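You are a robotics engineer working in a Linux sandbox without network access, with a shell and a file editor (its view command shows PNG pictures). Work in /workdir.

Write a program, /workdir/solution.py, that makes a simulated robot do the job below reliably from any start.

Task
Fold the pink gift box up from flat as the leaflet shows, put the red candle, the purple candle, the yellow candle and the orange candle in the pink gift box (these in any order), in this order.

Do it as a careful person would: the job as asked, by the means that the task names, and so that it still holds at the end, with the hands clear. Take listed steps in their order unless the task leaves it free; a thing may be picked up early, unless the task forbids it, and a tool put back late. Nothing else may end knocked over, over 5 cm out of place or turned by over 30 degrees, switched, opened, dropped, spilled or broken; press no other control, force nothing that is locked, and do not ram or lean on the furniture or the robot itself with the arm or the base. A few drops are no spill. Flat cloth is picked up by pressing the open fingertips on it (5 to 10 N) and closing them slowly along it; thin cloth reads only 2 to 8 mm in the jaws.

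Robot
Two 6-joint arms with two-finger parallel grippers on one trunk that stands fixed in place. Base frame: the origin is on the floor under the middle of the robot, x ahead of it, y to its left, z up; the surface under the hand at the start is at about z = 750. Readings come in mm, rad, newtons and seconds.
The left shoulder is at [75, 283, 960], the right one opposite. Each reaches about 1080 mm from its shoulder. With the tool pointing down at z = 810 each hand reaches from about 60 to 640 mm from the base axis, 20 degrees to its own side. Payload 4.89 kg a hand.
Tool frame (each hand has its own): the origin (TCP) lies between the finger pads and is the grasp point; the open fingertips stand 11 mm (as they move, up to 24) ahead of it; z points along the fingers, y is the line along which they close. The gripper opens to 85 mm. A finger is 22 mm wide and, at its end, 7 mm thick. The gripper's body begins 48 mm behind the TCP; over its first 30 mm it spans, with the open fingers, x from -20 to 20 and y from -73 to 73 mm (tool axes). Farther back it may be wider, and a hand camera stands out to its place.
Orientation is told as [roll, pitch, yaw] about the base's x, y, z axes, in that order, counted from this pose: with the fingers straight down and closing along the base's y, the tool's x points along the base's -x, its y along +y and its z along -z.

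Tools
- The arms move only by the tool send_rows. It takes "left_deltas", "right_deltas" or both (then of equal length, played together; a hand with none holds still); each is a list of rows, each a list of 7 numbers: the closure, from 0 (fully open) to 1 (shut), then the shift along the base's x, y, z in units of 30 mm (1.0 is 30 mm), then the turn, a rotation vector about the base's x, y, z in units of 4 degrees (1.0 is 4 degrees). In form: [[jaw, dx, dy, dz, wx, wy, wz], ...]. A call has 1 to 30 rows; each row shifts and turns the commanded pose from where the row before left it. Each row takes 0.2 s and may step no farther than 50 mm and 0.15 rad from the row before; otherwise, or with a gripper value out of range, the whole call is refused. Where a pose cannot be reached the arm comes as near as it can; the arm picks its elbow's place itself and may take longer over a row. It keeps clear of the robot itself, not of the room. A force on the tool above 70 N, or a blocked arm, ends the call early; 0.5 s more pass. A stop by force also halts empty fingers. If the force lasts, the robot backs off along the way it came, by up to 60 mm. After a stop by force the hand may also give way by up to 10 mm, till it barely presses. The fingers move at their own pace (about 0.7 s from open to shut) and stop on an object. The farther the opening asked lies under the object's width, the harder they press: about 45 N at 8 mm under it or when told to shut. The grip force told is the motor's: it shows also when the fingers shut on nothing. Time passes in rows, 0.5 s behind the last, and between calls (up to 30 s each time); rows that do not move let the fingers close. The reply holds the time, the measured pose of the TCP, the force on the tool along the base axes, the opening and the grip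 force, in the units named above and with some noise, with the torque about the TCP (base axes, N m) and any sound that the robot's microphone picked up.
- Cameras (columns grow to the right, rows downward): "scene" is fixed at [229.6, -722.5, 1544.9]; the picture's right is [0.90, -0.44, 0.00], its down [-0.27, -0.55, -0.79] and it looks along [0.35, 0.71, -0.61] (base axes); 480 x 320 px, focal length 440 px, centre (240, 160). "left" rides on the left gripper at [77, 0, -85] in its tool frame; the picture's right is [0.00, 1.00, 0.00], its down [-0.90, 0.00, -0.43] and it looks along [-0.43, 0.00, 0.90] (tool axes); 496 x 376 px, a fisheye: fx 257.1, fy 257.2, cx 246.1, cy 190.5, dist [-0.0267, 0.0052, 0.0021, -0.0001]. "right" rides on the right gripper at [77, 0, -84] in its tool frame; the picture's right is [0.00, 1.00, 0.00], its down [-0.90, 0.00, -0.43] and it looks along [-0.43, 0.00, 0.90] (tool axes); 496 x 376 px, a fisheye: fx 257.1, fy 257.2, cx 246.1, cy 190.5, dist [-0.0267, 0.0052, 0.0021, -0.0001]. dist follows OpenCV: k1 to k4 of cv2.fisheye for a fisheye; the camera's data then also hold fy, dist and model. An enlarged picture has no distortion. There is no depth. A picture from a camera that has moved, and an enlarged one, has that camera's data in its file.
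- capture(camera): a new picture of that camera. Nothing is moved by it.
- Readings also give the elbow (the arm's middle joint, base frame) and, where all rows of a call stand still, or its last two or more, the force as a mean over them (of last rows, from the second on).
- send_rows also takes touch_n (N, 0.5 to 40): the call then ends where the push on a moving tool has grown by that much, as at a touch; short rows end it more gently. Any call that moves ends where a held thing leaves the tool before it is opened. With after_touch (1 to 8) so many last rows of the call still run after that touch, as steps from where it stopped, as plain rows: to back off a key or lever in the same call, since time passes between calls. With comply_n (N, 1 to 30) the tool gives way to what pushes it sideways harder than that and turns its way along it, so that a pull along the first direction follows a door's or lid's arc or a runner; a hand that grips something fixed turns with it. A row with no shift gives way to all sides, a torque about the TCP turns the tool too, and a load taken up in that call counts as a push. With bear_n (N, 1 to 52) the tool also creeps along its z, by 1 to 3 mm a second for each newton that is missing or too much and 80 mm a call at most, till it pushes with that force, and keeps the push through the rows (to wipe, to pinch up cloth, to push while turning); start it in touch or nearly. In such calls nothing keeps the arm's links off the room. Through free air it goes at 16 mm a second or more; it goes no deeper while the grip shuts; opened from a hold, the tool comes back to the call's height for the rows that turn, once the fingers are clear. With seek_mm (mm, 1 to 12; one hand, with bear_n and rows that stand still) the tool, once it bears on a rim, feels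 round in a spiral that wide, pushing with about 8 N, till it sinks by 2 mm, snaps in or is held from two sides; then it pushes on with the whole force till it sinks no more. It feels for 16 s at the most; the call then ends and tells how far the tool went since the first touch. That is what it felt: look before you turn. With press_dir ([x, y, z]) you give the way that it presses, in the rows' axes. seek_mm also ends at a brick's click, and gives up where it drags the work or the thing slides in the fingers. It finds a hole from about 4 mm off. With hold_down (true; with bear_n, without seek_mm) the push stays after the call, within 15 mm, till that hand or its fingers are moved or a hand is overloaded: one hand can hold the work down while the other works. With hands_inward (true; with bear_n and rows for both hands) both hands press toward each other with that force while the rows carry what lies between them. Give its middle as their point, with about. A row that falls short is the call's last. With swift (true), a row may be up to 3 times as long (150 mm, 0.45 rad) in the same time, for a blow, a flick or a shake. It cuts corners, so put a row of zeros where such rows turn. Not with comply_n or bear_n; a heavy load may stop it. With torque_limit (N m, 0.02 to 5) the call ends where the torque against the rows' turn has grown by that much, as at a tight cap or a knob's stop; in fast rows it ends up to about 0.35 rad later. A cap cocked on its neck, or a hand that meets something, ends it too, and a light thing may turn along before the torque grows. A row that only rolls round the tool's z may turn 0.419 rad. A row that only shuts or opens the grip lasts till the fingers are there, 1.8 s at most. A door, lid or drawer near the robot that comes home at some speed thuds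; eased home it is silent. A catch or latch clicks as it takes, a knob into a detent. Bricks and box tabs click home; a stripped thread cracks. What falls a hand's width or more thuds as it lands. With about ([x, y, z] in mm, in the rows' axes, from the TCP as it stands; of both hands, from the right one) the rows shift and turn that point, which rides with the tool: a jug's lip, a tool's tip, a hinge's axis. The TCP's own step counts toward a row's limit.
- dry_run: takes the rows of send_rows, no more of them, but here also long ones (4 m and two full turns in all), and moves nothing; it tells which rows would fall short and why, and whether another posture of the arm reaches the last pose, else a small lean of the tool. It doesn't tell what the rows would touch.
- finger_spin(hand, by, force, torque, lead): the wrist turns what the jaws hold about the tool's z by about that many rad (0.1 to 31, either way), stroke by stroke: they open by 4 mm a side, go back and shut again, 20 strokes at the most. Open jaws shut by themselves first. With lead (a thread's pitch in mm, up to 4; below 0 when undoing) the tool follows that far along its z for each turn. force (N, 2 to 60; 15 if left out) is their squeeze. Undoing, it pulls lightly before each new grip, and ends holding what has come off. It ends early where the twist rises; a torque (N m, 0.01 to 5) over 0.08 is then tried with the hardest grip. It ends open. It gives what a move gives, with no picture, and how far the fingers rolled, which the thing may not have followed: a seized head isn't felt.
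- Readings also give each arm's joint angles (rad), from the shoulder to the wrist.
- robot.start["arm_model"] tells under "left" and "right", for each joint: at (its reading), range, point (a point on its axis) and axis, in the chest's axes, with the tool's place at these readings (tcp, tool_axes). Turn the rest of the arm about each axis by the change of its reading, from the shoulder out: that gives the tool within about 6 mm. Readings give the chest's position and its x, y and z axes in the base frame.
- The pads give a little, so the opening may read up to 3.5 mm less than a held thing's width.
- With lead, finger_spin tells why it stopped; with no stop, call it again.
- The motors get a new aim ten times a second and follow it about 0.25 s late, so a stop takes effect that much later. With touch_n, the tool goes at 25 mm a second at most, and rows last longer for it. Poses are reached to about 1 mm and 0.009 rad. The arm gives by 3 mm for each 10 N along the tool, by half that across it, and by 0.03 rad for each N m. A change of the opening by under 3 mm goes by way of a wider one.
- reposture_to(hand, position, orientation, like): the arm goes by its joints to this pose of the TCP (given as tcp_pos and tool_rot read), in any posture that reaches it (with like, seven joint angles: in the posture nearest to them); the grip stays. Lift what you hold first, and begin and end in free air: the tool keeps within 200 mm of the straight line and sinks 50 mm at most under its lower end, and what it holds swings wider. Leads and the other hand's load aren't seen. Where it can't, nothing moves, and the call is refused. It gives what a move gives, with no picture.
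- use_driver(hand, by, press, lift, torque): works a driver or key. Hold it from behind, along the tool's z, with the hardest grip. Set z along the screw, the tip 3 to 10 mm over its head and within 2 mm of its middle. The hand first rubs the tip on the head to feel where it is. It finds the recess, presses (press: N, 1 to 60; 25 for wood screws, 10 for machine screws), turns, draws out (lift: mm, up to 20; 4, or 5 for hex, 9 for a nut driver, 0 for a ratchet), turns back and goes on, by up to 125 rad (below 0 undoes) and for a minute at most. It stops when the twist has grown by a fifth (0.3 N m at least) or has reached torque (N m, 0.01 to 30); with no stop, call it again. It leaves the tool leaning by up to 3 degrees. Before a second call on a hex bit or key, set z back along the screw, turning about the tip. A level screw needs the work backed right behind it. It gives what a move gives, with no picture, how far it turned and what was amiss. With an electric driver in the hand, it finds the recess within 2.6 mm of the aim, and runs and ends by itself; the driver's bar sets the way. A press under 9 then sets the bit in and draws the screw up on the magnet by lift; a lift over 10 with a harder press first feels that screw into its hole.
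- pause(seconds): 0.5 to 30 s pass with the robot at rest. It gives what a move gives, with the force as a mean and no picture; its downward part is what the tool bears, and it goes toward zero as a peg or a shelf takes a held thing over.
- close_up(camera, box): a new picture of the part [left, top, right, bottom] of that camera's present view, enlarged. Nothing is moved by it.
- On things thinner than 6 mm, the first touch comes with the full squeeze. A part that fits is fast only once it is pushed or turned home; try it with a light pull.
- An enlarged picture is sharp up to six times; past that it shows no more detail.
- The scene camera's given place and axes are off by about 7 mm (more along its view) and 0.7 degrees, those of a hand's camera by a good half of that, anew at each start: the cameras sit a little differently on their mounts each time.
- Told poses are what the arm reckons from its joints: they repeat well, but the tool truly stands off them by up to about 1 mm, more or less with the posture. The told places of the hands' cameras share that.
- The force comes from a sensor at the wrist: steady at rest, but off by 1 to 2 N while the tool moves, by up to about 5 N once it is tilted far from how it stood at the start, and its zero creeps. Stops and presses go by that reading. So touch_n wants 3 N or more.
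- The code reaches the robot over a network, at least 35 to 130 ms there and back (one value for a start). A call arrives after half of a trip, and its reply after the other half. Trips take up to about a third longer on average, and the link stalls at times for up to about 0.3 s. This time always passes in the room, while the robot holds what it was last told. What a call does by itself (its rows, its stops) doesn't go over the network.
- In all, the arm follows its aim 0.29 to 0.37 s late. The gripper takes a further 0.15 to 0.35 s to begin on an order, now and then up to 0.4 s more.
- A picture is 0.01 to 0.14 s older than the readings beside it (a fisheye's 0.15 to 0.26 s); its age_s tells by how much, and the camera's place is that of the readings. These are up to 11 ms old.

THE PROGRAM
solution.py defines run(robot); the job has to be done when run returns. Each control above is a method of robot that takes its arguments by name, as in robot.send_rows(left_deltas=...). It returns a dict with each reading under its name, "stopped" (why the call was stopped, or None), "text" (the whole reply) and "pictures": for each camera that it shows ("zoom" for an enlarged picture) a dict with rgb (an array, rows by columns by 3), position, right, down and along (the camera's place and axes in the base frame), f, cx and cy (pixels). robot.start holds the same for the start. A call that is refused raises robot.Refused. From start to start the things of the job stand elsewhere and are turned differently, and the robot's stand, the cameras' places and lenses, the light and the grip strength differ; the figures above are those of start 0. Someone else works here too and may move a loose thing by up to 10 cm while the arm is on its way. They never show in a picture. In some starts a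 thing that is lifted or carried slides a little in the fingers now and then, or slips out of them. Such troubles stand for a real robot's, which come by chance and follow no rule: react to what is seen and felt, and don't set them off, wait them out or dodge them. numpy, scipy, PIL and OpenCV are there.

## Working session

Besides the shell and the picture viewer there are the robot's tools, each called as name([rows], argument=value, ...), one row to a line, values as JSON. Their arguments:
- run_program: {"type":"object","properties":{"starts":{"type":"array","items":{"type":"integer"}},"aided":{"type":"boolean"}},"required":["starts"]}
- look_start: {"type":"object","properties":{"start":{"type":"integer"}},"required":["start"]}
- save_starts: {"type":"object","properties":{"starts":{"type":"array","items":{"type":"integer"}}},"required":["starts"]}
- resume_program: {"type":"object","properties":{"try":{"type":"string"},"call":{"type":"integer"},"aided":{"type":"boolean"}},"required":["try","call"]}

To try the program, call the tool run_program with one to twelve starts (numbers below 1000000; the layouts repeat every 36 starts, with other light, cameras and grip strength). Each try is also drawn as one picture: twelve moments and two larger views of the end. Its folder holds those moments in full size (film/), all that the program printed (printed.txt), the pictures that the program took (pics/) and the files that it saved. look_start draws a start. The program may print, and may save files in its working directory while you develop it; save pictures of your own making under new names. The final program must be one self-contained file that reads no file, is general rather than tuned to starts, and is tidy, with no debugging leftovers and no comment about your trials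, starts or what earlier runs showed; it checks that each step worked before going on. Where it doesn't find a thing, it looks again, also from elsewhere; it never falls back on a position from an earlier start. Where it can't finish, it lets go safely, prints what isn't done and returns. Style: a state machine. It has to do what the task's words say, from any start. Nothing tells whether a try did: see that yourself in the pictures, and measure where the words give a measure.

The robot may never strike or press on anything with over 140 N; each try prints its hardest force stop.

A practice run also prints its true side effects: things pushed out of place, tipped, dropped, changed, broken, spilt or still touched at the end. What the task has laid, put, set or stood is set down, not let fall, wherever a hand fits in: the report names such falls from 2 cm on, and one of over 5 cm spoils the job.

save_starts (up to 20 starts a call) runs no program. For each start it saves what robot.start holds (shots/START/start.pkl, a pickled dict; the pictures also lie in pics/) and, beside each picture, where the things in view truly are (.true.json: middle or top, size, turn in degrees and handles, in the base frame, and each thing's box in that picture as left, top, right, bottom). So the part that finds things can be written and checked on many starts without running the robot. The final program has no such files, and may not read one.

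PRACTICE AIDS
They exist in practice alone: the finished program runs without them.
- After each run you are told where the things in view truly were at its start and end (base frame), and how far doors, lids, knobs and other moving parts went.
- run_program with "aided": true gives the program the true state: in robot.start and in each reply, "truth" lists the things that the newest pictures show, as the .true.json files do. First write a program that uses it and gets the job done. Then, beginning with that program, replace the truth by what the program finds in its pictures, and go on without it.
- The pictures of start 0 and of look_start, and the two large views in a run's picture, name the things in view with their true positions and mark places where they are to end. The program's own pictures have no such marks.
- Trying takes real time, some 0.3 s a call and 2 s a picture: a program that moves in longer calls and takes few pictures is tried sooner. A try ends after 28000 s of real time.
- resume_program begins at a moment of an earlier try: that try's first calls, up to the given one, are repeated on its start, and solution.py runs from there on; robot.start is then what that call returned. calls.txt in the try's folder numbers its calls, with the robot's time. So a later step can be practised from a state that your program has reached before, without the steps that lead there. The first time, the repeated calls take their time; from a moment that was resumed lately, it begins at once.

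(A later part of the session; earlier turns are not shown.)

```bash
cd /workdir && cat src/c_box.py src/d_vision.py
```

```text
# ------------------------------------------------------------------ the box

class Box(namedtuple("Box", "frame raised tucked closed")):
    """The box: its raised walls (by side), tucked ears (by end and side), closed ends."""

    def placed(self, frame):
        return self._replace(frame=frame)

    def with_more(self, **parts):
        return self._replace(**{key: getattr(self, key) | {part} for key, part in parts.items()})

    def facing(self, end):
        """The box's frame, turned so that u points to this end."""
        return self.frame.moved(dyaw=90 - 90 * end)

    def wall_hinge(self, side, u=0.0):
        """The frame on a long wall's crease whose u points outward."""
        return self.frame.moved(u, side * HALF_V, 90 * side)

    def end_hinge(self, end):
        return self.frame.moved(end * HALF_U, 0, 90 - 90 * end)

    def footprint(self):
        """Cuboids (low, high) in the box's frame that cover all the card."""
        u = {e: HALF_U + (3 if e in self.closed else FLAP + 2) for e in SIGNS}
        cuboids = [((-u[-1], -HALF_V, -9), (u[1], HALF_V, 9))]
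        for side in SIGNS:
            ear = {e: EAR_U + (0 if (e, side) in self.tucked else 62) for e in SIGNS}
            v = side * (HALF_V + (WALL if side not in self.raised else (ear[1] + ear[-1]) / 9 - 18))
            cuboids.append(((-ear[-1], min(v, 0), -9), (ear[1], max(v, 0), 9)))
        return cuboids

    def corners(self):
        return np.array([(u, v, 0) for low, high in self.footprint()
                         for u, v in product((low[0], high[0]), (low[1], high[1]))])

    def standing(self, folding=None):
        """Cuboids round the upright card, and round the sweep of a wall being folded."""
        spans = [(side, HALF_V - 2, HALF_V + 5, 55) for side in self.raised]
        if folding:
            spans += [(folding, v, HALF_V + WALL, z) for v, z in ((20, 30), (30, 44), (45, 55))]
        cuboids = []
        for side, v0, v1, z in spans:
            ear = {e: EAR_U + (0 if (e, side) in self.tucked else 62) for e in SIGNS}
            low, high = sorted((side * v0, side * v1))
            cuboids.append(((-ear[-1], low, -9), (ear[1], high, z)))
        for end in self.closed:
            low, high = sorted((end * (HALF_U - 9), end * (HALF_U + 2)))
            cuboids.append(((low, -HALF_V, -9), (high, HALF_V, 56)))
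        return cuboids

    def gap(self, cuboids, points):
        local = self.frame.into(points)
        return np.min([cuboid_gap(local, *c) for c in cuboids] + [999 + 0 * local[..., 0]], 0)

    def panels(self, angles=(87.0, 87.0)):
        """Each piece of card as (corners in the box's frame, whether its place is sure)."""
        pieces = [([(u * HALF_U, v * HALF_V, CARD) for u, v in ((1, 1), (1, -1), (-1, -1), (-1, 1))],
                   False)]
        for side, angle in zip(SIGNS, angles):
            up = side in self.raised
            angle, face = (angle, -CARD / 2) if up else (0.0, CARD / 2)
            along = np.array([0, side * cos(angle), sin(angle)])
            inward = np.array([0, -side * sin(angle), cos(angle)])
            foot = np.array([0, side * HALF_V, CARD / 2]) + face * inward
            pieces.append(([foot + u * EAR_U * X + r * WALL * along
                            for u, r in ((1, 0), (1, 1), (-1, 1), (-1, 0))], True))
            for end in set(SIGNS) - self.closed:
                bend = 84 if (end, side) in self.tucked else -13 if up else 0
                ear = end * cos(bend) * X + sin(bend) * inward
                pieces.append(([foot + end * EAR_U * X + a * ear + r * along
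                                for a, r in EAR_OUTLINE], not up))
        for end in SIGNS:
            if end in self.closed:
                profile = [(CARD / 2, HALF_V, 0), (CARD / 2, HALF_V, 55.5), (-8, HALF_V - 3, 55.5),
                           (-8, HALF_V - 3, 0)]
            else:
                profile = [(0, HALF_V, CARD), (WALL, HALF_V, CARD), (WALL, HALF_V - 3, CARD),
                           (FLAP, HALF_V - 5.5, CARD)]
            for (x0, v0, z0), (x1, v1, z1) in zip(profile, profile[1:]):
                u0, u1 = end * (HALF_U + x0), end * (HALF_U + x1)
                pieces.append(([(u0, v0, z0), (u1, v1, z1), (u1, -v1, z1), (u0, -v0, z0)], True))
        return [(np.array(corners, float), sure) for corners, sure in pieces]


# ------------------------------------------------------------------ vision

# Colours as (log red/green, log blue/green), counted from the mat's grey.
COLOURS = {"mat": (0.0, 0.0), "paint": (0.1, -0.16), "pink": (0.29, 0.04), "print": (0.6, 0.1),
           "red": (1.1, 0.07), "purple": (0.42, 0.6), "yellow": (0.29, -1.2),
           "orange": (0.6, -0.65), "wood": (0.12, -0.42), "cold": (-0.4, 0.1)}


class Picture:
    """A picture with its camera; `mount` corrects the camera's told place and axes."""

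    def __init__(self, data, mount=np.zeros(6)):
        self.data, self.mount = data, mount
        self.rgb = cv2.GaussianBlur(data["rgb"].astype(np.float32), (0, 0), 0.7)
        self.size = self.rgb.shape[:2]
        self.position = np.asarray(data["position"], float)
        self.axes = np.column_stack([data["right"], data["down"], data["along"]])
        self.labels = self.pinkness = None

    def project(self, points, mount=None):
        mount = self.mount if mount is None else mount
        local = ((points - self.position) @ self.axes - mount[:3]) @ rotation(mount[3:])
        across, depth, lens = local[..., :2], local[..., 2], self.data
        if lens.get("model") == "fisheye":
            radius = norm(across) + 1e-9
            angle = np.arctan2(radius, depth)
            scale = angle * np.polyval([*lens["dist"][::-1], 1], angle ** 2) / radius
        else:
            scale = 1 / np.maximum(depth, 1.0)
        focal = (lens["f"], lens.get("fy", lens["f"]))
        return across * scale[..., None] * focal + (lens["cx"], lens["cy"]) - 0.5

    def shows(self, pixels):
        return ((pixels > 2) & (pixels < np.subtract(self.size[::-1], 3))).all(-1)

    @staticmethod
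    def sample(image, pixels, how=cv2.INTER_LINEAR):
        return cv2.remap(image, pixels.astype(np.float32), None, how)

    def from_above(self, image, points):
        """An image's values at a grid of points, and which of them are in view."""
        pixels = self.project(points)
        return self.sample(image, pixels), self.shows(pixels)

    def tints(self):
        """Log red/green, log blue/green and where the pixel is a fairly bright grey."""
        logs = np.log(self.rgb + 4)
        red, blue = logs[..., 0] - logs[..., 1], logs[..., 2] - logs[..., 1]
        grey = (logs[..., 1] > 4.2) & (abs(red - 0.04) < 0.17) & (blue < 0.15) & (blue > -0.35)
        return red, blue, grey

    def classify(self, desk):
        """Name each pixel's colour, taking the mat as the measure of grey."""
        mat = desk.out(grid(np.arange(20, 420, 6), np.arange(30 - DESK_WIDTH, -30, 6)))
        green, seen = self.from_above(self.rgb[..., 1], mat)
        if seen.sum() > 200:
            self.rgb *= 110 / np.clip(np.percentile(green[seen], 75), 30, 110)
        red, blue, grey = self.tints()
        values, seen = self.from_above(np.dstack([red, blue, grey, self.rgb[..., 1]]), mat)
        values = values[seen & (values[..., 2] > 0.99)]
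        if len(values) > 100:
            lean = values[:, 1] - values[:, 0]
            values = values[lean > np.percentile(lean, 35)]
        red0, blue0, _, level = np.median(values, 0) if len(values) > 50 else (0, 0, 0, 140)
        tint = np.dstack([red - red0, blue - blue0])
        self.labels = norm(tint[:, :, None] - np.array(list(COLOURS.values()))).argmin(2)
        brightest = self.rgb.max(2)
        dull = (self.labels <= list(COLOURS).index("print")) & (brightest < 0.42 * level)
        self.labels[dull | (brightest < 0.16 * level)] = -1
        glare = (self.rgb[..., 0] > 243) & (self.labels < list(COLOURS).index("pink"))
        self.labels[glare] = -1
        r, g, b = (self.rgb / np.exp([red0, 0, blue0])).transpose(2, 0, 1)
        self.pinkness = ((r - g) + 0.6 * (b - g)).astype(np.float32)
        return self

    def hide(self, shape):
        """An arm is as grey as the mat, so the grey that it may cover is left unnamed."""
        centres, radii = shape.centres[0], shape.radii + 4
        sight = centres - self.position
        across = np.cross(sight, self.axes[:, 0])
        across, aside = (a * (radii / norm(a))[:, None] for a in (across, np.cross(sight, across)))
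        discs = np.stack([centres + cos(a) * across + sin(a) * aside for a in range(0, 360, 20)], 1)
        ahead = sight @ self.axes[:, 2] > radii
        if ahead.any():
            self.labels[(self.silhouette(discs[ahead]) > 0) & self.mask("mat", "paint", "wood")] = -1
        return self

    def mask(self, *names):
        return np.isin(self.labels, [list(COLOURS).index(name) for name in names])

    def shows_empty(self, foot):
        """Whether the place where a candle would stand is in plain view, and bare."""
        pixels = self.project(foot + grid((-8, 0, 8), (-8, 0, 8)) + CANDLE_H / 2 * Z)
        bare = self.sample(self.mask("mat").astype(np.uint8), pixels, cv2.INTER_NEAREST)
        return bool((self.shows(pixels) & (bare > 0)).all()) and self.data.get("model") == "fisheye"

    def silhouette(self, outlines):
        canvas = np.zeros(self.size, np.uint8)
        for outline in self.project(outlines).clip(-2000, 2000):
            cv2.fillPoly(canvas, [np.round(outline * 8).astype(np.int32)], 1, shift=3)
        return canvas


def climb(score, start, steps, rounds):
    """Pattern search for a higher score, halving the steps in each round."""
    best, top = np.array(start, float), score(start)
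    moves = np.vstack([np.diag(steps), -np.diag(steps)]).astype(float)
    for _ in range(rounds):
        for _ in range(30):
            before = top
            for move in moves:
                value = score(best + move)
                if value > top:
                    best, top = best + move, value
            if top == before:
                break
        moves /= 2
    return top, best


class MatEdges:
    """Where the bluish mat borders on warmer things, as gradients on the table's plane."""

    STEP = 5
    XS, YS = np.arange(0, 1600, STEP), np.arange(-1300, 1000, STEP)

    def __init__(self, pictures):
        points = grid(self.XS, self.YS) + TABLE * Z
        total, count = 0.0, 0
        for picture in pictures:
            red, blue, grey = picture.tints()
            values, seen = picture.from_above(np.dstack([blue - red, grey]), points)
            usable = (seen & (values[..., 1] > 0.9)).astype(np.float32)
            weight = cv2.GaussianBlur(usable, (0, 0), 2)
            blueness = cv2.GaussianBlur(values[..., 0] * usable, (0, 0), 2) / (weight + 1e-6)
            known = cv2.erode((weight > 0.25).astype(np.uint8), np.ones((3, 3)))
            total = total + np.stack(np.gradient(blueness), -1).clip(-0.05, 0.05) * known[..., None]
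            count = count + known
        self.slope = (total / np.sqrt(np.maximum(count, 1.0))[..., None]).astype(np.float32)

    def sums(self, frame, us, vs):
        """Running sums: of the slope in u along v, and of the slope in v along u."""
        cells = (frame.out(grid(us, vs))[..., 1::-1] - (self.YS[0], self.XS[0])) / self.STEP
        slope = Picture.sample(self.slope, cells)
        return np.cumsum(slope @ frame.u[:2], 1), np.cumsum(slope @ frame.v[:2], 0)

    def desk(self):
        """The desk's frame: from its front left corner, u into the desk, the wall at v = 0."""
        us, vs = np.arange(100, 1500, self.STEP), np.arange(-900, 1100, self.STEP)
        width, depth = int(DESK_WIDTH / self.STEP), 500 // self.STEP
        found = []
        for yaw in np.arange(-80.0, 80.0):
            frame = Frame((0, 0), yaw)
            front, sides = self.sums(frame, us, vs)
            sides = sides[depth:] - sides[:-depth]
            score = (front[:-depth, width:] - front[:-depth, :-width]
                     - sides[:, width:] + sides[:, :-width])
            i, j = np.unravel_index(score.argmax(), score.shape)
            found.append((score[i, j], frame.moved(us[i], vs[j + width])))
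        return max(found, key=lambda f: f[0])[1]

    def leaflet(self, desk):
        """The frame in the middle of the leaflet's foot, with u pointing behind it."""
        us, vs = np.arange(-80, 260, self.STEP), np.arange(-360, 360, self.STEP)
        width = int(LEAFLET_WIDTH / self.STEP)
        found = []
        for yaw in np.arange(-20.0, 21.0):
            frame = desk.moved(350, -DESK_WIDTH / 2, yaw)
            foot, _ = self.sums(frame, us, vs)
            score = foot[:, :-width] - foot[:, width:]
            i, j = np.unravel_index(score.argmax(), score.shape)
            found.append((score[i, j], frame.moved(us[i], vs[j] + LEAFLET_WIDTH / 2)))
        return max(found, key=lambda f: f[0])[1]


def overlap(pictures, weights, outlines):
    return sum(cv2.sumElems(cv2.bitwise_and(w, w, mask=p.silhouette(outlines)))[0]
               for p, w in zip(pictures, weights))


def card_weights(pictures):
    """For each pixel: 1 for card, -1 for what lies behind the card, 0 for what may hide it."""
    return [p.mask("pink").astype(np.float32) - p.mask("mat", "paint", "wood") for p in pictures]


def edge_points(corners, shares):
    """Points at these shares of every edge of a polygon, in order round it."""
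    ahead = np.roll(corners, -1, 0) - corners
    return (corners[:, None] + shares[:, None] * ahead[:, None]).reshape(-1, 3)


def box_outlines(box, angles=(87.0, 87.0)):
    """The panels' outlines in the box's frame, each with the same number of points."""
    return np.array([edge_points(corners, np.arange(0, 1, len(corners) / 23.9))
                     for corners, _ in box.panels(angles)])


def card_score(pictures, box):
    return overlap(pictures, card_weights(pictures), box.frame.out(box_outlines(box)))


def search_box(pictures, box, area, yaws):
    """The frame in which the box's silhouette covers the pink best."""
    weights, outlines = card_weights(pictures), box_outlines(box)
    pink = sum(np.multiply(*p.from_above(w, area)) for p, w in zip(pictures, weights)) > 0.5
    pink = cv2.morphologyEx(pink.astype(np.uint8), cv2.MORPH_OPEN, np.ones((5, 5))) > 0
    if pink.sum() < 200:
        return None

    def score(q):
        return overlap(pictures, weights, Frame(q, q[2]).out(outlines))

    middle = area[pink].mean(0)[:2]
    starts = sorted(((*middle, yaw) for yaw in yaws), key=score)[-2:]
    starts.append((*box.frame.origin[:2], box.frame.yaw))
    _, q = max((climb(score, s, (16, 16, 8), 4) for s in starts), key=lambda f: f[0])
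    return Frame(q, q[2])


def fit_box(pictures, box, calibrate=False):
    """Fit the box's outline to the pink's edges.

    Gives the frame, the long walls' angles, the camera's mount and how many
    edge points agree.  The mount is fitted too if `calibrate` is set.
    """
    shares = (np.arange(10) + 0.5) / 10
    panels = box.panels()
    lengths = np.concatenate([np.repeat(norm(np.roll(c, -1, 0) - c) * sure, 10) for c, sure in panels])
    chosen = lengths > 30
    weight = np.sqrt(lengths[chosen] / 100)
    prior = np.array([*box.frame.origin[:2], box.frame.yaw, 90, 90, *pictures[0].mount])
    spread = np.array([50, 50, 20] + [1 if box.closed else 5] * 2
                      + ([2.5] * 3 + [0.3] * 3 if calibrate else [1e-3] * 6))

    def points(q, slide=0.0):
        local = np.vstack([edge_points(c, shares + slide) for c, _ in box.panels(q[3:5])])
        return Frame(q, q[2]).out(local[chosen])

    def measure(picture, q, reach):
        picture.mount = q[5:]
        pixels = picture.project(points(q))
        normal = (picture.project(points(q, 0.01)) - pixels) @ np.array([[0, 1], [-1, 0]])
        normal /= norm(normal)[:, None] + 1e-9
        cover = picture.silhouette(Frame(q, q[2]).out(box_outlines(box, q[3:5])))
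        ends = picture.sample(cover, pixels[:, None] + np.array([[-4], [4]]) * normal[:, None],
                              cv2.INTER_NEAREST).astype(int)
        normal *= (ends[:, 0] - ends[:, 1])[:, None]
        offsets = np.arange(-reach - 2, reach + 2.1, 0.5)
        lines = pixels[:, None] + offsets[:, None] * normal[:, None]
        profile = picture.sample(picture.pinkness, lines)
        kinds = picture.sample(card_weights([picture])[0], lines, cv2.INTER_NEAREST)
        drop = (profile[:, :-8] - profile[:, 8:]) * (kinds[:, :-8] > 0) * (kinds[:, 8:] < 0)
        use = (drop.max(1) > 8) & picture.shows(lines).all(1) & (ends[:, 0] != ends[:, 1])
        window = np.take_along_axis(profile, drop.argmax(1)[:, None] + np.arange(9), 1)
        filled = (window - window[:, 8:]) / np.maximum(window[:, :1] - window[:, 8:], 1)
        edge = offsets[drop.argmax(1)] + 0.5 * filled.clip(0, 1).sum(1) - 0.25
        return picture, use, normal[use], (pixels + edge[:, None] * normal)[use]

    def misses(q, edges):
        model = points(q)
        return np.concatenate([((p.project(model[use], q[5:]) - found) * normal).sum(1) * weight[use]
                               for p, use, normal, found in edges])

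    steps = np.zeros(len(prior))
    for reach in (9, 5, 3):
        edges = [measure(p, prior + steps * spread, reach) for p in pictures]

        def residuals(s):
            miss = misses(prior + s * spread, edges)
            return np.concatenate([miss / np.sqrt(0.5 + abs(miss)), 0.7 * s])

        steps = least_squares(residuals, steps, max_nfev=15).x
    q = prior + steps * spread
    agreeing = int((abs(misses(q, edges)) < 1.2).sum())
    return Frame(q, q[2]), dict(zip(SIGNS, q[3:5])), q[5:], agreeing


def find_candle(picture, colour, area):
    """A candle's place on the table and the share of it that shows; None if it doesn't."""
    own = picture.mask(colour)
    if colour == "red":
        own |= picture.mask("print") & (cv2.dilate(own.astype(np.uint8), np.ones((3, 3))) > 0)
    above, seen = picture.from_above(own.astype(np.float32), area + CANDLE_H / 2 * Z)
    blob = cv2.GaussianBlur(above * seen, (0, 0), 3)
    if blob.max() < 0.45:
        return None
    weights = [cv2.GaussianBlur(own - 0.7 * picture.mask("mat", "paint", "pink"), (0, 0), 2)]
    rings = np.array([CANDLE_R * heading(a) + z * Z for a in range(0, 360, 20)
                      for z in (1, CANDLE_H - 6)])

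    def outline(q):
        points = rings + (*q, TABLE)
        hull = cv2.convexHull(picture.project(points).astype(np.float32), returnPoints=False)
        return points[hull[:, 0]][None]

    start = area[np.unravel_index(blob.argmax(), blob.shape)][:2]
    _, q = climb(lambda q: overlap([picture], weights, outline(q)), start, (4, 4), 4)
    whole = cv2.contourArea(picture.project(outline(q)[0]).astype(np.float32))
    share = (own & (picture.silhouette(outline(q)) > 0)).sum() / max(whole, 1.0)
    return (np.array([*q, TABLE]), share) if share > 0.35 else None
```

```bash
cd /workdir && cat src/e_paths.py src/f_plan.py
```

```text
# ------------------------------------------------------------------ the worker's strokes

HALF_FINGER, FINGER_DEPTH = 11.0, 13.0
HOVER = 80.0
STIFFNESS = 3.1


def beside(hinge, x, z, camera):
    """Shut fingers whose narrow side is at (x, z) from a crease, facing it."""
    return fingertips(hinge.at(x + HALF_FINGER, 0, z), camera)


def wall_upright(hinge, camera):
    """From under a long wall's raised edge, push the wall upright."""
    poses = [beside(hinge, 56, 1.5, camera)]
    for angle in (*range(14, 30, 4), *range(32, 60, 6), *range(62, 91, 7)):
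        edge = WALL - np.interp(angle, (30, 60), (3.5, 0))
        below = np.interp(angle, (45, 90), (12, 18)) - CARD / 2
        poses.append(beside(hinge, edge * cos(angle) + CARD / 2 * sin(angle),
                            edge * sin(angle) - below, camera))
    return poses


def wall_over(hinge, camera, angles, off=CARD / 2):
    """Follow a long wall's outside while it bends in past upright."""
    return [beside(hinge, 40 * cos(a) + off * sin(a),
                   CARD / 2 + 40 * sin(a) - off * cos(a) - np.interp(a, (90, 130), (3, 0.5)), camera)
            for a in angles]


def ear_sweep(box, end, side, camera, angles):
    """Follow an ear's outside as it swings in; at 0 it is in line with its wall."""
    poses = []
    for a in angles:
        off = CARD / 2 + HALF_FINGER * abs(cos(a)) + FINGER_DEPTH * abs(sin(a))
        u, v = EAR_U + 42 * cos(a) + off * sin(a), HALF_V - 42 * sin(a) + off * cos(a)
        poses.append(fingertips(box.frame.at(end * u, side * v, np.interp(a, (5, 50), (7, 30))), camera))
    return poses


def wall_nudge(box, end, side, camera):
    """Come up to a long wall that its ear has pulled outward."""
    hinge = box.wall_hinge(side, 60 * end)
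    return [beside(hinge, x, z, camera) for x, z in ((19, HOVER), (19, 35), (1, 35))]


def flap_upright(hinge, camera):
    """From under the flap's raised edge, curl it and then swing it up without slipping on it."""
    curl = [(56.4 + 53 * cos(a), 53 * sin(a) - 12) for a in range(16, 57, 5)]
    rise = [(98.4 * cos(a), 98.4 * sin(a) - 14) for a in range(32, 65, 4)]
    over = [(86 * cos(a), 86 * sin(a)) for a in range(64, 105, 4)]
    return [beside(hinge, x, z, camera) for x, z in [(116, 3)] + curl + rise + over]


def astride(hinge, x, z, opening, camera):
    """Fingers across a crease, with the inner finger's pad at (x, z) from it."""
    return fingertips(hinge.at(x + opening / 2, 0, z), camera, opening)


def flap_regrip(hinge, camera, twist):
    """Back away from the standing flap, turn the hand by a quarter and open it."""
    back = [beside(hinge, x, z, camera) for x, z in ((0, 85), (25, 83), (50, 78), (78, 72))]
    return back + swing(back[-1], astride(hinge, 89, 70, 0, camera + twist))


def flap_over(hinge, camera):
    """Roll the inner wall over the ears and down with the inner finger."""
    way = ((76, 70, 40), (56, 71, 40), (40, 74, 40), (24, 77, 40), (8, 79, 40), (-8, 78, 40),
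           (-20, 72, 40), (-26, 62, 40), (-27, 54, 40), (-27, 44, 36), (-27, 36, 32), (-28, 24, 34),
           (-28, 14, 33), (-27, 6, 31))
    return [astride(hinge, *step, camera) for step in way]


def wall_grip(box, side, camera, opening=0.0):
    """Fingers on both sides of a long wall; `camera` counts from the box's u."""
    return fingertips(box.frame.at(0, side * (HALF_V + 1), 32), box.frame.yaw + camera, opening)


def pin_pose(point, camera, lean):
    """Shut fingers that lean and touch the card at a point."""
    return fingertips(point + (CARD + HALF_FINGER * sin(lean)) * Z, camera, lean=lean)


def candle_grip(foot, camera, lean, opening):
    """The pads about the middle of a candle whose foot is at this point."""
    return Pose(foot + 24 * Z - 9.5 * along_fingers(camera, lean), camera, lean, opening)


# ------------------------------------------------------------------ planning

AMPLE = 22.0
UNREACHABLE = -60.0

Stance = namedtuple("Stance", "clearance part pin choices shapes")
Plan = namedtuple("Plan", "way grip stance after")
Transfer = namedtuple("Transfer", "score arm grip goal")


class Room:
    """What stands round the work, and how much room it leaves an arm."""

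    def __init__(self, desk, leaflet):
        self.desk, self.leaflet = desk, leaflet
        self.candles = {}

    def area(self):
        """A grid on the part of the desk where the box and the candles can be."""
        return self.desk.out(grid(np.arange(-120, 560, 4), np.arange(-DESK_WIDTH - 100, 40, 4)))

    def furniture_gap(self, points):
        """The distance of points from the wall, the leaflet and the things beside the desk."""
        local = self.desk.into(points)
        sheet = self.leaflet.into(points) @ rotation(LEAFLET_LEAN * Y)
        half = LEAFLET_WIDTH / 2 + 10
        return np.min([-local[..., 1],
                       cuboid_gap(sheet, (0, -half, -200), (300, half, LEAFLET_LENGTH)),
                       cuboid_gap(local, (-20, -1500, -99), (900, -DESK_WIDTH - 110, 110)),
                       cuboid_gap(local, (450, -1500, -99), (900, -560, 60))], 0)

    def clearance(self, shape, box=None, folding=None, candles=()):
        """For each pose the least gap; fingers may come nearer to card and candles."""
        gaps = [self.furniture_gap(shape.centres) + 4]
        if box is not None:
            gaps.append(box.gap(box.standing(folding), shape.centres) + 12)
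        gaps += [candle_gap(shape.centres, foot) + 12 for foot in candles]
        table = (shape.centres[..., 2] - TABLE - shape.radii)[:, 2 * len(Arm.FINGER):].min(1)
        gap = np.minimum((np.min(gaps, 0) - shape.radii).min(1), table)
        return np.where(shape.reachable, np.minimum(gap, AMPLE), UNREACHABLE)


def candle_gap(points, foot):
    aside = norm((points - foot)[..., :2]) - CANDLE_R
    above = points[..., 2] - foot[..., 2] - CANDLE_H
    return np.hypot(np.maximum(aside, 0), np.maximum(above, 0)) + np.minimum(np.maximum(aside, above), 0)


def into_places(places, points):
    """Points in each of many frames that are given as rows (x, y, yaw)."""
    c, s = cos(places[..., 2:]), sin(places[..., 2:])
    dx, dy = points[:, 0] - places[..., :1], points[:, 1] - places[..., 1:2]
    return np.stack([c * dx + s * dy, c * dy - s * dx, 0 * dx], -1)


def out_of_places(places, points):
    c, s = cos(places[..., 2:]), sin(places[..., 2:])
    x = places[..., :1] + c * points[:, 0] - s * points[:, 1]
    y = places[..., 1:2] + s * points[:, 0] + c * points[:, 1]
    return np.stack([x, y, TABLE + 0 * x], -1)


def sweep_gap(box, way, points):
    """How near the card comes to each point while the box passes these places."""
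    local = into_places(way, points)
    return np.min([cuboid_gap(local, (*low[:2], -99), (*high[:2], 99))
                   for low, high in box.footprint()], 0).min(-2)


def place_of(frame):
    return np.array([*frame.origin[:2], frame.yaw])


class Planner:
    """Chooses where the box lies and how the hands stand, for the most clearance."""

    def __init__(self, room, worker, holder):
        self.room, self.worker, self.holder = room, worker, holder

    # -------------------------------------------------------------- the two hands on the box

    def pins(self, box, spots, cameras, folding=None):
        """The holder's poses that fit, with their shape and clearance."""
        pins = [pin_pose(box.frame.at(*spot), camera, lean)
                for spot, camera, lean in product(spots, cameras, (20, 27, 35))
                if self.room.desk.into(box.frame.at(*spot))[0] > 40]
        if not pins:
            return []
        gap = np.minimum(self.room.clearance(self.holder.shape(pins), box, folding),
                         self.room.clearance(self.holder.shape([p.at_height(HOVER) for p in pins])))
        return [(pin, g - 0.02 * pin.lean) for pin, g in zip(pins, gap) if g > 4]

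    def option_gaps(self, pin_shape, options):
        """The clearance of each of the worker's options (lists of poses) for each pin."""
        table = np.full((len(pin_shape.centres), len(options)), UNREACHABLE)
        for i, poses in enumerate(options):
            shape = self.worker.shape(poses)
            own = self.room.clearance(shape).min()
            if own > 0 and self.room.desk.into(poses[0].tip)[0] > -250:
                table[:, i] = np.minimum(shape_gap(pin_shape, shape).min(1), own)
        return table

    def on_table(self, point):
        return self.room.desk.into(point)[0] > 12

    def wall_stance(self, box, side):
        home = self.holder.home(box.frame.origin)
        spots = [(u, side * v) for u in (-60, -30, 0, 30, 60) for v in (-8, 6)]
        pins = self.pins(box, spots, home + np.array([0, 15, -15, 35, -35, 60, -60]), side)
        if not pins:
            return None
        pin_shape = self.holder.shape([pin for pin, _ in pins])
        pin_u = box.frame.into([pin.tip for pin, _ in pins])[:, :1]
        us = np.array([-60, -45, -30, -15, 0, 15, 30, 45, 60])
        hinges = [box.wall_hinge(side, u) for u in us]
        stances = []
        for camera in (hinges[0].yaw, hinges[0].yaw + 180):
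            lifts = [[beside(h, x, z, camera) for x, z in ((60, 0), (60, HOVER), (32, 33))]
                     for h in hinges]
            bends = [wall_upright(h, camera)[::7] + wall_over(h, camera, (90, 120, 156))
                     + [beside(h, 5, HOVER, camera)] for h in hinges]
            # The first push has to pass near the pin, or the box turns about it.
            lever = abs(us - pin_u)
            lift = self.option_gaps(pin_shape, lifts) - 0.05 * lever - 3 * np.maximum(lever - 32, 0)
            lift[:, [not self.on_table(poses[0].tip) for poses in lifts]] = UNREACHABLE
            bend = self.option_gaps(pin_shape, bends) - 0.02 * abs(us)
            gaps = np.array([lift.max(1), bend.max(1), [g for _, g in pins]])
            total = gaps.min(0) + 0.05 * (gaps.mean(0) - gaps.min(0))
            best = total.argmax()
            i, j = lift[best].argmax(), bend[best].argmax()
            pin = pins[best][0]
            stances.append(Stance(total[best], ("wall", side), pin, (camera, us[i], us[j]),
                                  (self.holder.shape([pin]), self.worker.shape(lifts[i] + bends[j]))))
        return max(stances, key=lambda s: s.clearance)

    def end_stance(self, box, end):
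        hinge = box.end_hinge(end)
        if not self.on_table(hinge.at(FLAP + 10)):
            return None
        spots = [(-end * u, v) for u in (15, 30, 45) for v in (0, -15, 15)]
        pins = self.pins(box, spots, hinge.yaw + 180 + np.array([0, 15, -15, 30, -30, 45, -45]))
        if not pins:
            return None
        across = (hinge.yaw + 90, hinge.yaw - 90)
        parts = [{camera: ear_sweep(box, end, side, camera, (-40, 20, 90, 150))
                  + [p.at_height(HOVER) for p in ear_sweep(box, end, side, camera, (-40, 90))]
                  + wall_nudge(box, end, side, camera)
                  for camera in across} for side in SIGNS]
        parts.append({(camera, twist): [beside(hinge, FLAP + 7, z, camera) for z in (0, HOVER)]
                      + flap_upright(hinge, camera)[5::6] + flap_regrip(hinge, camera, twist)[3::3]
                      + flap_over(hinge, camera + twist)[1::3]
                      for camera in (hinge.yaw, hinge.yaw + 180) for twist in (90, -90)})
        pin_shape = self.holder.shape([pin for pin, _ in pins])
        tables = [self.option_gaps(pin_shape, list(part.values())) for part in parts]
        gaps = np.array([table.max(1) for table in tables] + [[g for _, g in pins]])
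        total = gaps.min(0) + 0.05 * (gaps.mean(0) - gaps.min(0))
        best = total.argmax()
        choices = [list(part)[table[best].argmax()] for part, table in zip(parts, tables)]
        poses = [pose for part, choice in zip(parts, choices) for pose in part[choice]]
        pin = pins[best][0]
        return Stance(total[best], ("end", end), pin, choices,
                      (self.holder.shape([pin]), self.worker.shape(poses)))

    def stance(self, box):
        """The best way to make the next fold with the box where it is."""
        if len(box.raised) < 2:
            stances = [self.wall_stance(box, side) for side in SIGNS if side not in box.raised]
        else:
            stances = [self.end_stance(box, end) for end in self.open_ends(box)]
        return max(filter(None, stances), key=lambda s: s.clearance, default=None)

    @staticmethod
    def open_ends(box):
        """The ends that may be next; one that was begun comes first."""
        ends = [end for end in SIGNS if end not in box.closed]
        return [end for end in ends if any(e == end for e, _ in box.tucked)] or ends

    # -------------------------------------------------------------- moving the box

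    def promising(self, box, places):
        """A quick test of places: the hands reach, and the edge to lift is free."""
        centres = out_of_places(places, np.zeros((1, 3)))[:, 0]
        if len(box.raised) < 2:
            edges = [(0, side * (HALF_V + WALL + 18), 0) for side in SIGNS if side not in box.raised]
        else:
            edges = [(end * (HALF_U + FLAP + 18), 0, 0) for end in self.open_ends(box)]
        edges = out_of_places(places, np.array(edges))
        away = (self.holder.distance(edges) - self.holder.distance(centres)[:, None]) \
            / norm(edges - centres[:, None])
        free = ((self.room.furniture_gap(edges) > 25) & (self.worker.distance(edges) < 890)
                & (self.room.desk.into(edges)[..., 0] > 12) & (away > (0.6 if len(box.raised) > 1 else -2)))
        return free.any(1) & (self.holder.distance(centres) < 1075)

    def ways(self, box):
        """Ways to move the box, as rows of places, and what each costs."""
        desk, here = self.room.desk, place_of(box.frame)
        centres = desk.out(grid(np.arange(95, 300, 20), np.arange(-520, -210, 25))).reshape(-1, 3)
        turns = np.arange(-210, 211, 10) if box.raised else [0]
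        changes = np.array([(*(c[:2] - here[:2]), turn) for c in centres for turn in turns])
        changes = changes[self.promising(box, here + changes)]
        steady = np.linspace(0, 1, 17)
        early, late = np.minimum(2 * steady, 1), np.maximum(2 * steady - 1, 0)
        timings = ((steady, steady), (early, late), (late, early)) if box.raised else ((steady, steady),)
        ways = np.concatenate([here + changes[:, None] * np.column_stack([shift, shift, turn])
                               for shift, turn in timings])
        changes = ways[:, -1] - here
        cost = 60 + (0.4 if box.raised else 1.2) * norm(changes[:, :2]) + 0.3 * abs(changes[:, 2])
        corners = out_of_places(ways, box.corners())
        gap = np.minimum(-self.room.leaflet.into(corners)[..., 0], -desk.into(corners)[..., 1]).min(2)
        cost += 8 * np.maximum(30 - gap[:, 4:].min(1), 0)
        cost += 2 * np.maximum(125 - desk.into(out_of_places(ways[:, -1], np.zeros((1, 3))))[:, 0, 0], 0)
        candles = np.array(list(self.room.candles.values())).reshape(-1, 3)
        cost += 70 * (sweep_gap(box, ways, candles) < CANDLE_R + 10).sum(1)
        usable = gap.min(1) > np.minimum(gap[:, 0] - 1, 12)
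        order = np.argsort(cost[usable])
        return ways[usable][order], cost[usable][order]

    def drag_grip(self, box, way):
        """The best wall and camera side for moving the box along a way."""
        options = []
        for side, camera in product(box.raised, (0, 180)):
            poses = [wall_grip(box.placed(Frame(p, p[2])), side, camera, 40) for p in way]
            poses += [poses[0].at_height(HOVER), poses[-1].at_height(HOVER)]
            options.append((self.room.clearance(self.worker.shape(poses)).min(), (side, camera)))
        return max(options, default=(AMPLE, None))

    def next_fold(self, box, restless=True):
        """Where to put the box for its next fold, how to get it there and how to stand."""
        def shortfall(clearance):
            return 14 * (AMPLE - 3 - min(clearance, AMPLE - 3)) + (1e4 if clearance < 4 else 0)

        stance = self.stance(box)
        best, least = (place_of(box.frame)[None], None, stance), shortfall(stance.clearance if stance else 0)
        tried = {}
        for way, cost in zip(*self.ways(box)) if least > (60 if restless else 1e4) else ():
            if cost >= least or len(tried) > (120 if least < 1e4 else 700):
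                break
            clearance, grip = self.drag_grip(box, way)
            if cost + shortfall(clearance) >= least:
                continue
            key = tuple(np.round(way[-1] % (1e5, 1e5, 360)))
            if key not in tried:
                tried[key] = self.stance(box.placed(Frame(way[-1], way[-1, 2])))
            stance = tried[key]
            if stance and cost + shortfall(min(clearance, stance.clearance)) < least:
                best, least = (way, grip, stance), cost + shortfall(min(clearance, stance.clearance))
        if least >= 1e4:
            return None
        way, _, stance = best
        after = box.placed(Frame(way[-1], way[-1, 2]))
        kind, sign = stance.part
        if kind == "wall":
            after = after.with_more(raised=sign)
        else:
            after = after.with_more(closed=sign).with_more(tucked=(sign, 1)).with_more(tucked=(sign, -1))
        return Plan(*best, after)

    def all_folds(self, box):
        """The box and its plan before each fold that is left, as far as one is found."""
        steps = []
        while len(box.closed) < 2:
            plan = self.next_fold(box)
            if plan is None:
                break
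            steps.append((box, plan))
            box = plan.after
        return steps

    @staticmethod
    def room_for_candles(box, plan, feet):
        """How far candles at these places keep from the card and the hands during a plan."""
        gaps = [sweep_gap(box, plan.way, feet) - CANDLE_R]
        for shape in plan.stance.shapes:
            low = shape.centres[..., 2] - shape.radii < TABLE + CANDLE_H + 20
            radii = np.broadcast_to(shape.radii, low.shape)[low]
            gaps.append((candle_gap(shape.centres[low], feet[:, None]) - radii).min(1) - 4)
        return np.min(gaps, 0)

    # -------------------------------------------------------------- candles

    def grip_scores(self, arm, poses, box, candles, other):
        """The clearance of each pose, both down at the table and over it."""
        gaps = []
        for shape in (arm.shape(poses), arm.shape([p.shifted(35 * Z) for p in poses]),
                      arm.shape([p.shifted(HOVER * Z) for p in poses])):
            gaps += [self.room.clearance(shape, box, candles=candles), shape_gap(shape, other)[:, 0] - 15]
        return np.min(gaps, 0) - [0.006 * abs(wrap(p.camera - arm.home(p.tcp))) for p in poses]

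    def transfer(self, colour, box, goals, merits, resting):
        """The best hand, grip and goal for carrying a candle to one of several places."""
        foot = self.room.candles[colour]
        others = [f for name, f in self.room.candles.items() if name != colour]
        cameras = box.frame.yaw + np.arange(0, 360, 15)
        options = []
        if not len(goals):
            return None
        for arm, other in ((self.worker, self.holder), (self.holder, self.worker)):
            rest = other.shape([resting[other.name]])
            for lean in (0, 15, -15, 30, -30, 42, -42, 50, -50):
                cost = 0.12 * abs(lean) + (arm is self.holder)
                if options and AMPLE + max(merits) - cost < max(o.score for o in options):
                    break
                grips = [candle_grip(foot, camera, lean, 72) for camera in cameras]
                taking = self.grip_scores(arm, grips, box, others, rest)
                if taking.max() < 9:
                    continue
                sets = [candle_grip(goal, camera, lean, 58) for goal in goals for camera in cameras]
                setting = self.grip_scores(arm, sets, box, others, rest)
                scores = np.minimum(setting, taking.max()) + np.repeat(merits, len(cameras)) - cost
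                turns = abs(wrap(cameras - cameras[taking.argmax()]))
                scores += 0.05 * setting - 0.002 * abs(lean) * np.tile(turns, len(goals))
                scores[setting < 9] = -np.inf
                if scores.max() > -np.inf:
                    options.append(Transfer(scores.max(), arm, grips[taking.argmax()], sets[scores.argmax()]))
        return max(options, key=lambda o: o.score, default=None)

    def parking(self, colour, box, steps):
        """Free places on the desk for a candle, and how good each is."""
        desk, foot = self.room.desk, self.room.candles[colour]
        spots = desk.out(grid(np.arange(45, 440, 22), np.arange(45 - DESK_WIDTH, -50, 22))).reshape(-1, 3)
        free = [self.room.furniture_gap(spots) - 25, sweep_gap(box, place_of(box.frame)[None], spots) - 30]
        free += [norm(spots - f) - 70 for name, f in self.room.candles.items() if name != colour]
        free += [self.room_for_candles(*step, spots) for step in steps[:1]]
        free = np.min(free, 0)
        later = np.min([free] + [self.room_for_candles(*step, spots) for step in steps[1:]], 0)
        merits = (0.5 * np.clip(later, 0, 35) - 0.012 * norm(spots - foot)
                  - 0.12 * np.maximum(self.worker.distance(spots) - 860, 0))
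        order = [i for i in np.argsort(-merits) if free[i] > 14]
        chosen = []
        for i in order:
            if len(chosen) < 24 and all(norm(spots[i] - spots[j]) > 40 for j in chosen):
                chosen.append(i)
        return spots[chosen], merits[chosen]

    def seats(self, colour, box):
        """Free places in the box for a candle, and how good each is."""
        local = grid(np.linspace(-56, 56, 9), np.linspace(-31, 31, 5)).reshape(-1, 3) + CARD * Z
        spots = box.frame.out(local)
        # A diamond leaves the fingers most room, if its two middle places are filled first.
        merits = np.max([merit - 0.6 * norm(abs(local[:, :2]) - seat)
                         for merit, seat in ((9, (0, 31)), (0, (56, 0)))], 0)
        free = np.min([norm((spots - f)[:, :2]) for name, f in self.room.candles.items() if name != colour]
                      + [np.full(len(spots), 99.0)], 0) - 2 * CANDLE_R
        merits += np.minimum(free, 9)
        best = [i for i in np.argsort(-merits) if free[i] > 3][:20]
        return spots[best], merits[best]

    # -------------------------------------------------------------- getting about

    def resting_pose(self, arm):
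        """A pose near the arm's base that leaves the desk to the other arm."""
        poses = [Pose(arm.base + radius * heading(angle) + 60 * Z, angle + 180, 0, 0)
                 for radius in (330, 380, 430) for angle in arm.inward * np.arange(-40, 50, 10)]
        shape = arm.shape(poses)
        room = (self.room.furniture_gap(shape.centres) - shape.radii).min(1)
        away = norm((shape.centres[:, :26] - self.room.desk.at(170, -DESK_WIDTH / 2))[..., :2]).min(1)
        return poses[np.argmax(np.minimum(away, 520) + 10 * np.minimum(room, 40) + 1e3 * shape.reachable)]

    def kept_low(self, arm, poses, box, colour, other):
        """A carrying route, lowered wherever nothing stands under it."""
        others = [f for name, f in self.room.candles.items() if name != colour]
        low = [pose.shifted(-52 * Z) for pose in poses]
        shape, points = arm.shape(low), np.array([pose.tip for pose in low])
        gaps = [self.room.clearance(shape, box, candles=others), shape_gap(shape, other)[:, 0],
                box.gap(box.standing(), points) - 2 * CANDLE_R]
        gaps += [norm((points - foot)[:, :2]) - 3 * CANDLE_R for foot in others]
        free = np.pad(np.min(gaps, 0) > AMPLE - 3, 1, mode="edge")
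        free = free[:-2] & free[1:-1] & free[2:]
        return [down if fits else up for down, up, fits in zip(low, poses, free)]

    def free_gaps(self, arm, poses, other):
        shape = arm.shape(poses)
        return np.minimum(self.room.clearance(shape), shape_gap(shape, other).min(1))

    def view(self, arm, point, cameras, height, aside, other):
        """A pose from which the hand's camera, so far aside, looks down on a point."""
        offsets = [0 * X] + [r * heading(a) for r in (50, 100, 160) for a in range(0, 360, 45)]
        options = [(fingertips(point + offset + height * Z + (aside - 77) * heading(camera), camera),
                    0.04 * norm(offset) + 0.5 * i)
                   for i, camera in enumerate(cameras) for offset in offsets]
        gaps = self.free_gaps(arm, [pose for pose, _ in options], other)
        return options[np.argmax(gaps - [cost for _, cost in options])][0]

    def route(self, arm, start, goal, other):
        """Poses from one free pose to another that keep clear of the room and the other arm."""
        needed = min(self.free_gaps(arm, [start, goal], other).min() - 2, AMPLE - 4)
        turn = wrap(goal.camera - start.camera)
        offsets = [0 * X] + [r * heading(a) for r in (90, 200) for a in range(0, 360, 45)]
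        vias = [start.tcp + share * (goal.tcp - start.tcp) + offset + rise * Z
                for share, offset, rise in product((0.5, 0, 1), offsets, (0, 110))]
        options = [(norm(via - start.tcp) + norm(goal.tcp - via) + 2 * abs(turn) + 60 * abs(share - 0.5),
                    via, turn, share)
                   for via, turn, share in product(vias, (turn, turn - 360 * np.sign(turn)), (0.5, 0, 1))]
        best, most = None, min(needed, 2.0)
        for _, via, turn, share in sorted(options, key=lambda o: o[0]):
            middle = Pose(via, start.camera + share * turn, start.lean + share * (goal.lean - start.lean),
                          goal.opening)
            poses = swing(start, middle) + swing(middle, goal._replace(camera=start.camera + turn))
            clearance = self.free_gaps(arm, poses, other).min()
            if clearance >= needed:
                return poses
            if clearance > most:
                best, most = poses, clearance
        if best is None:
            raise Setback("no free way for the %s arm" % arm.name)
        return best
```

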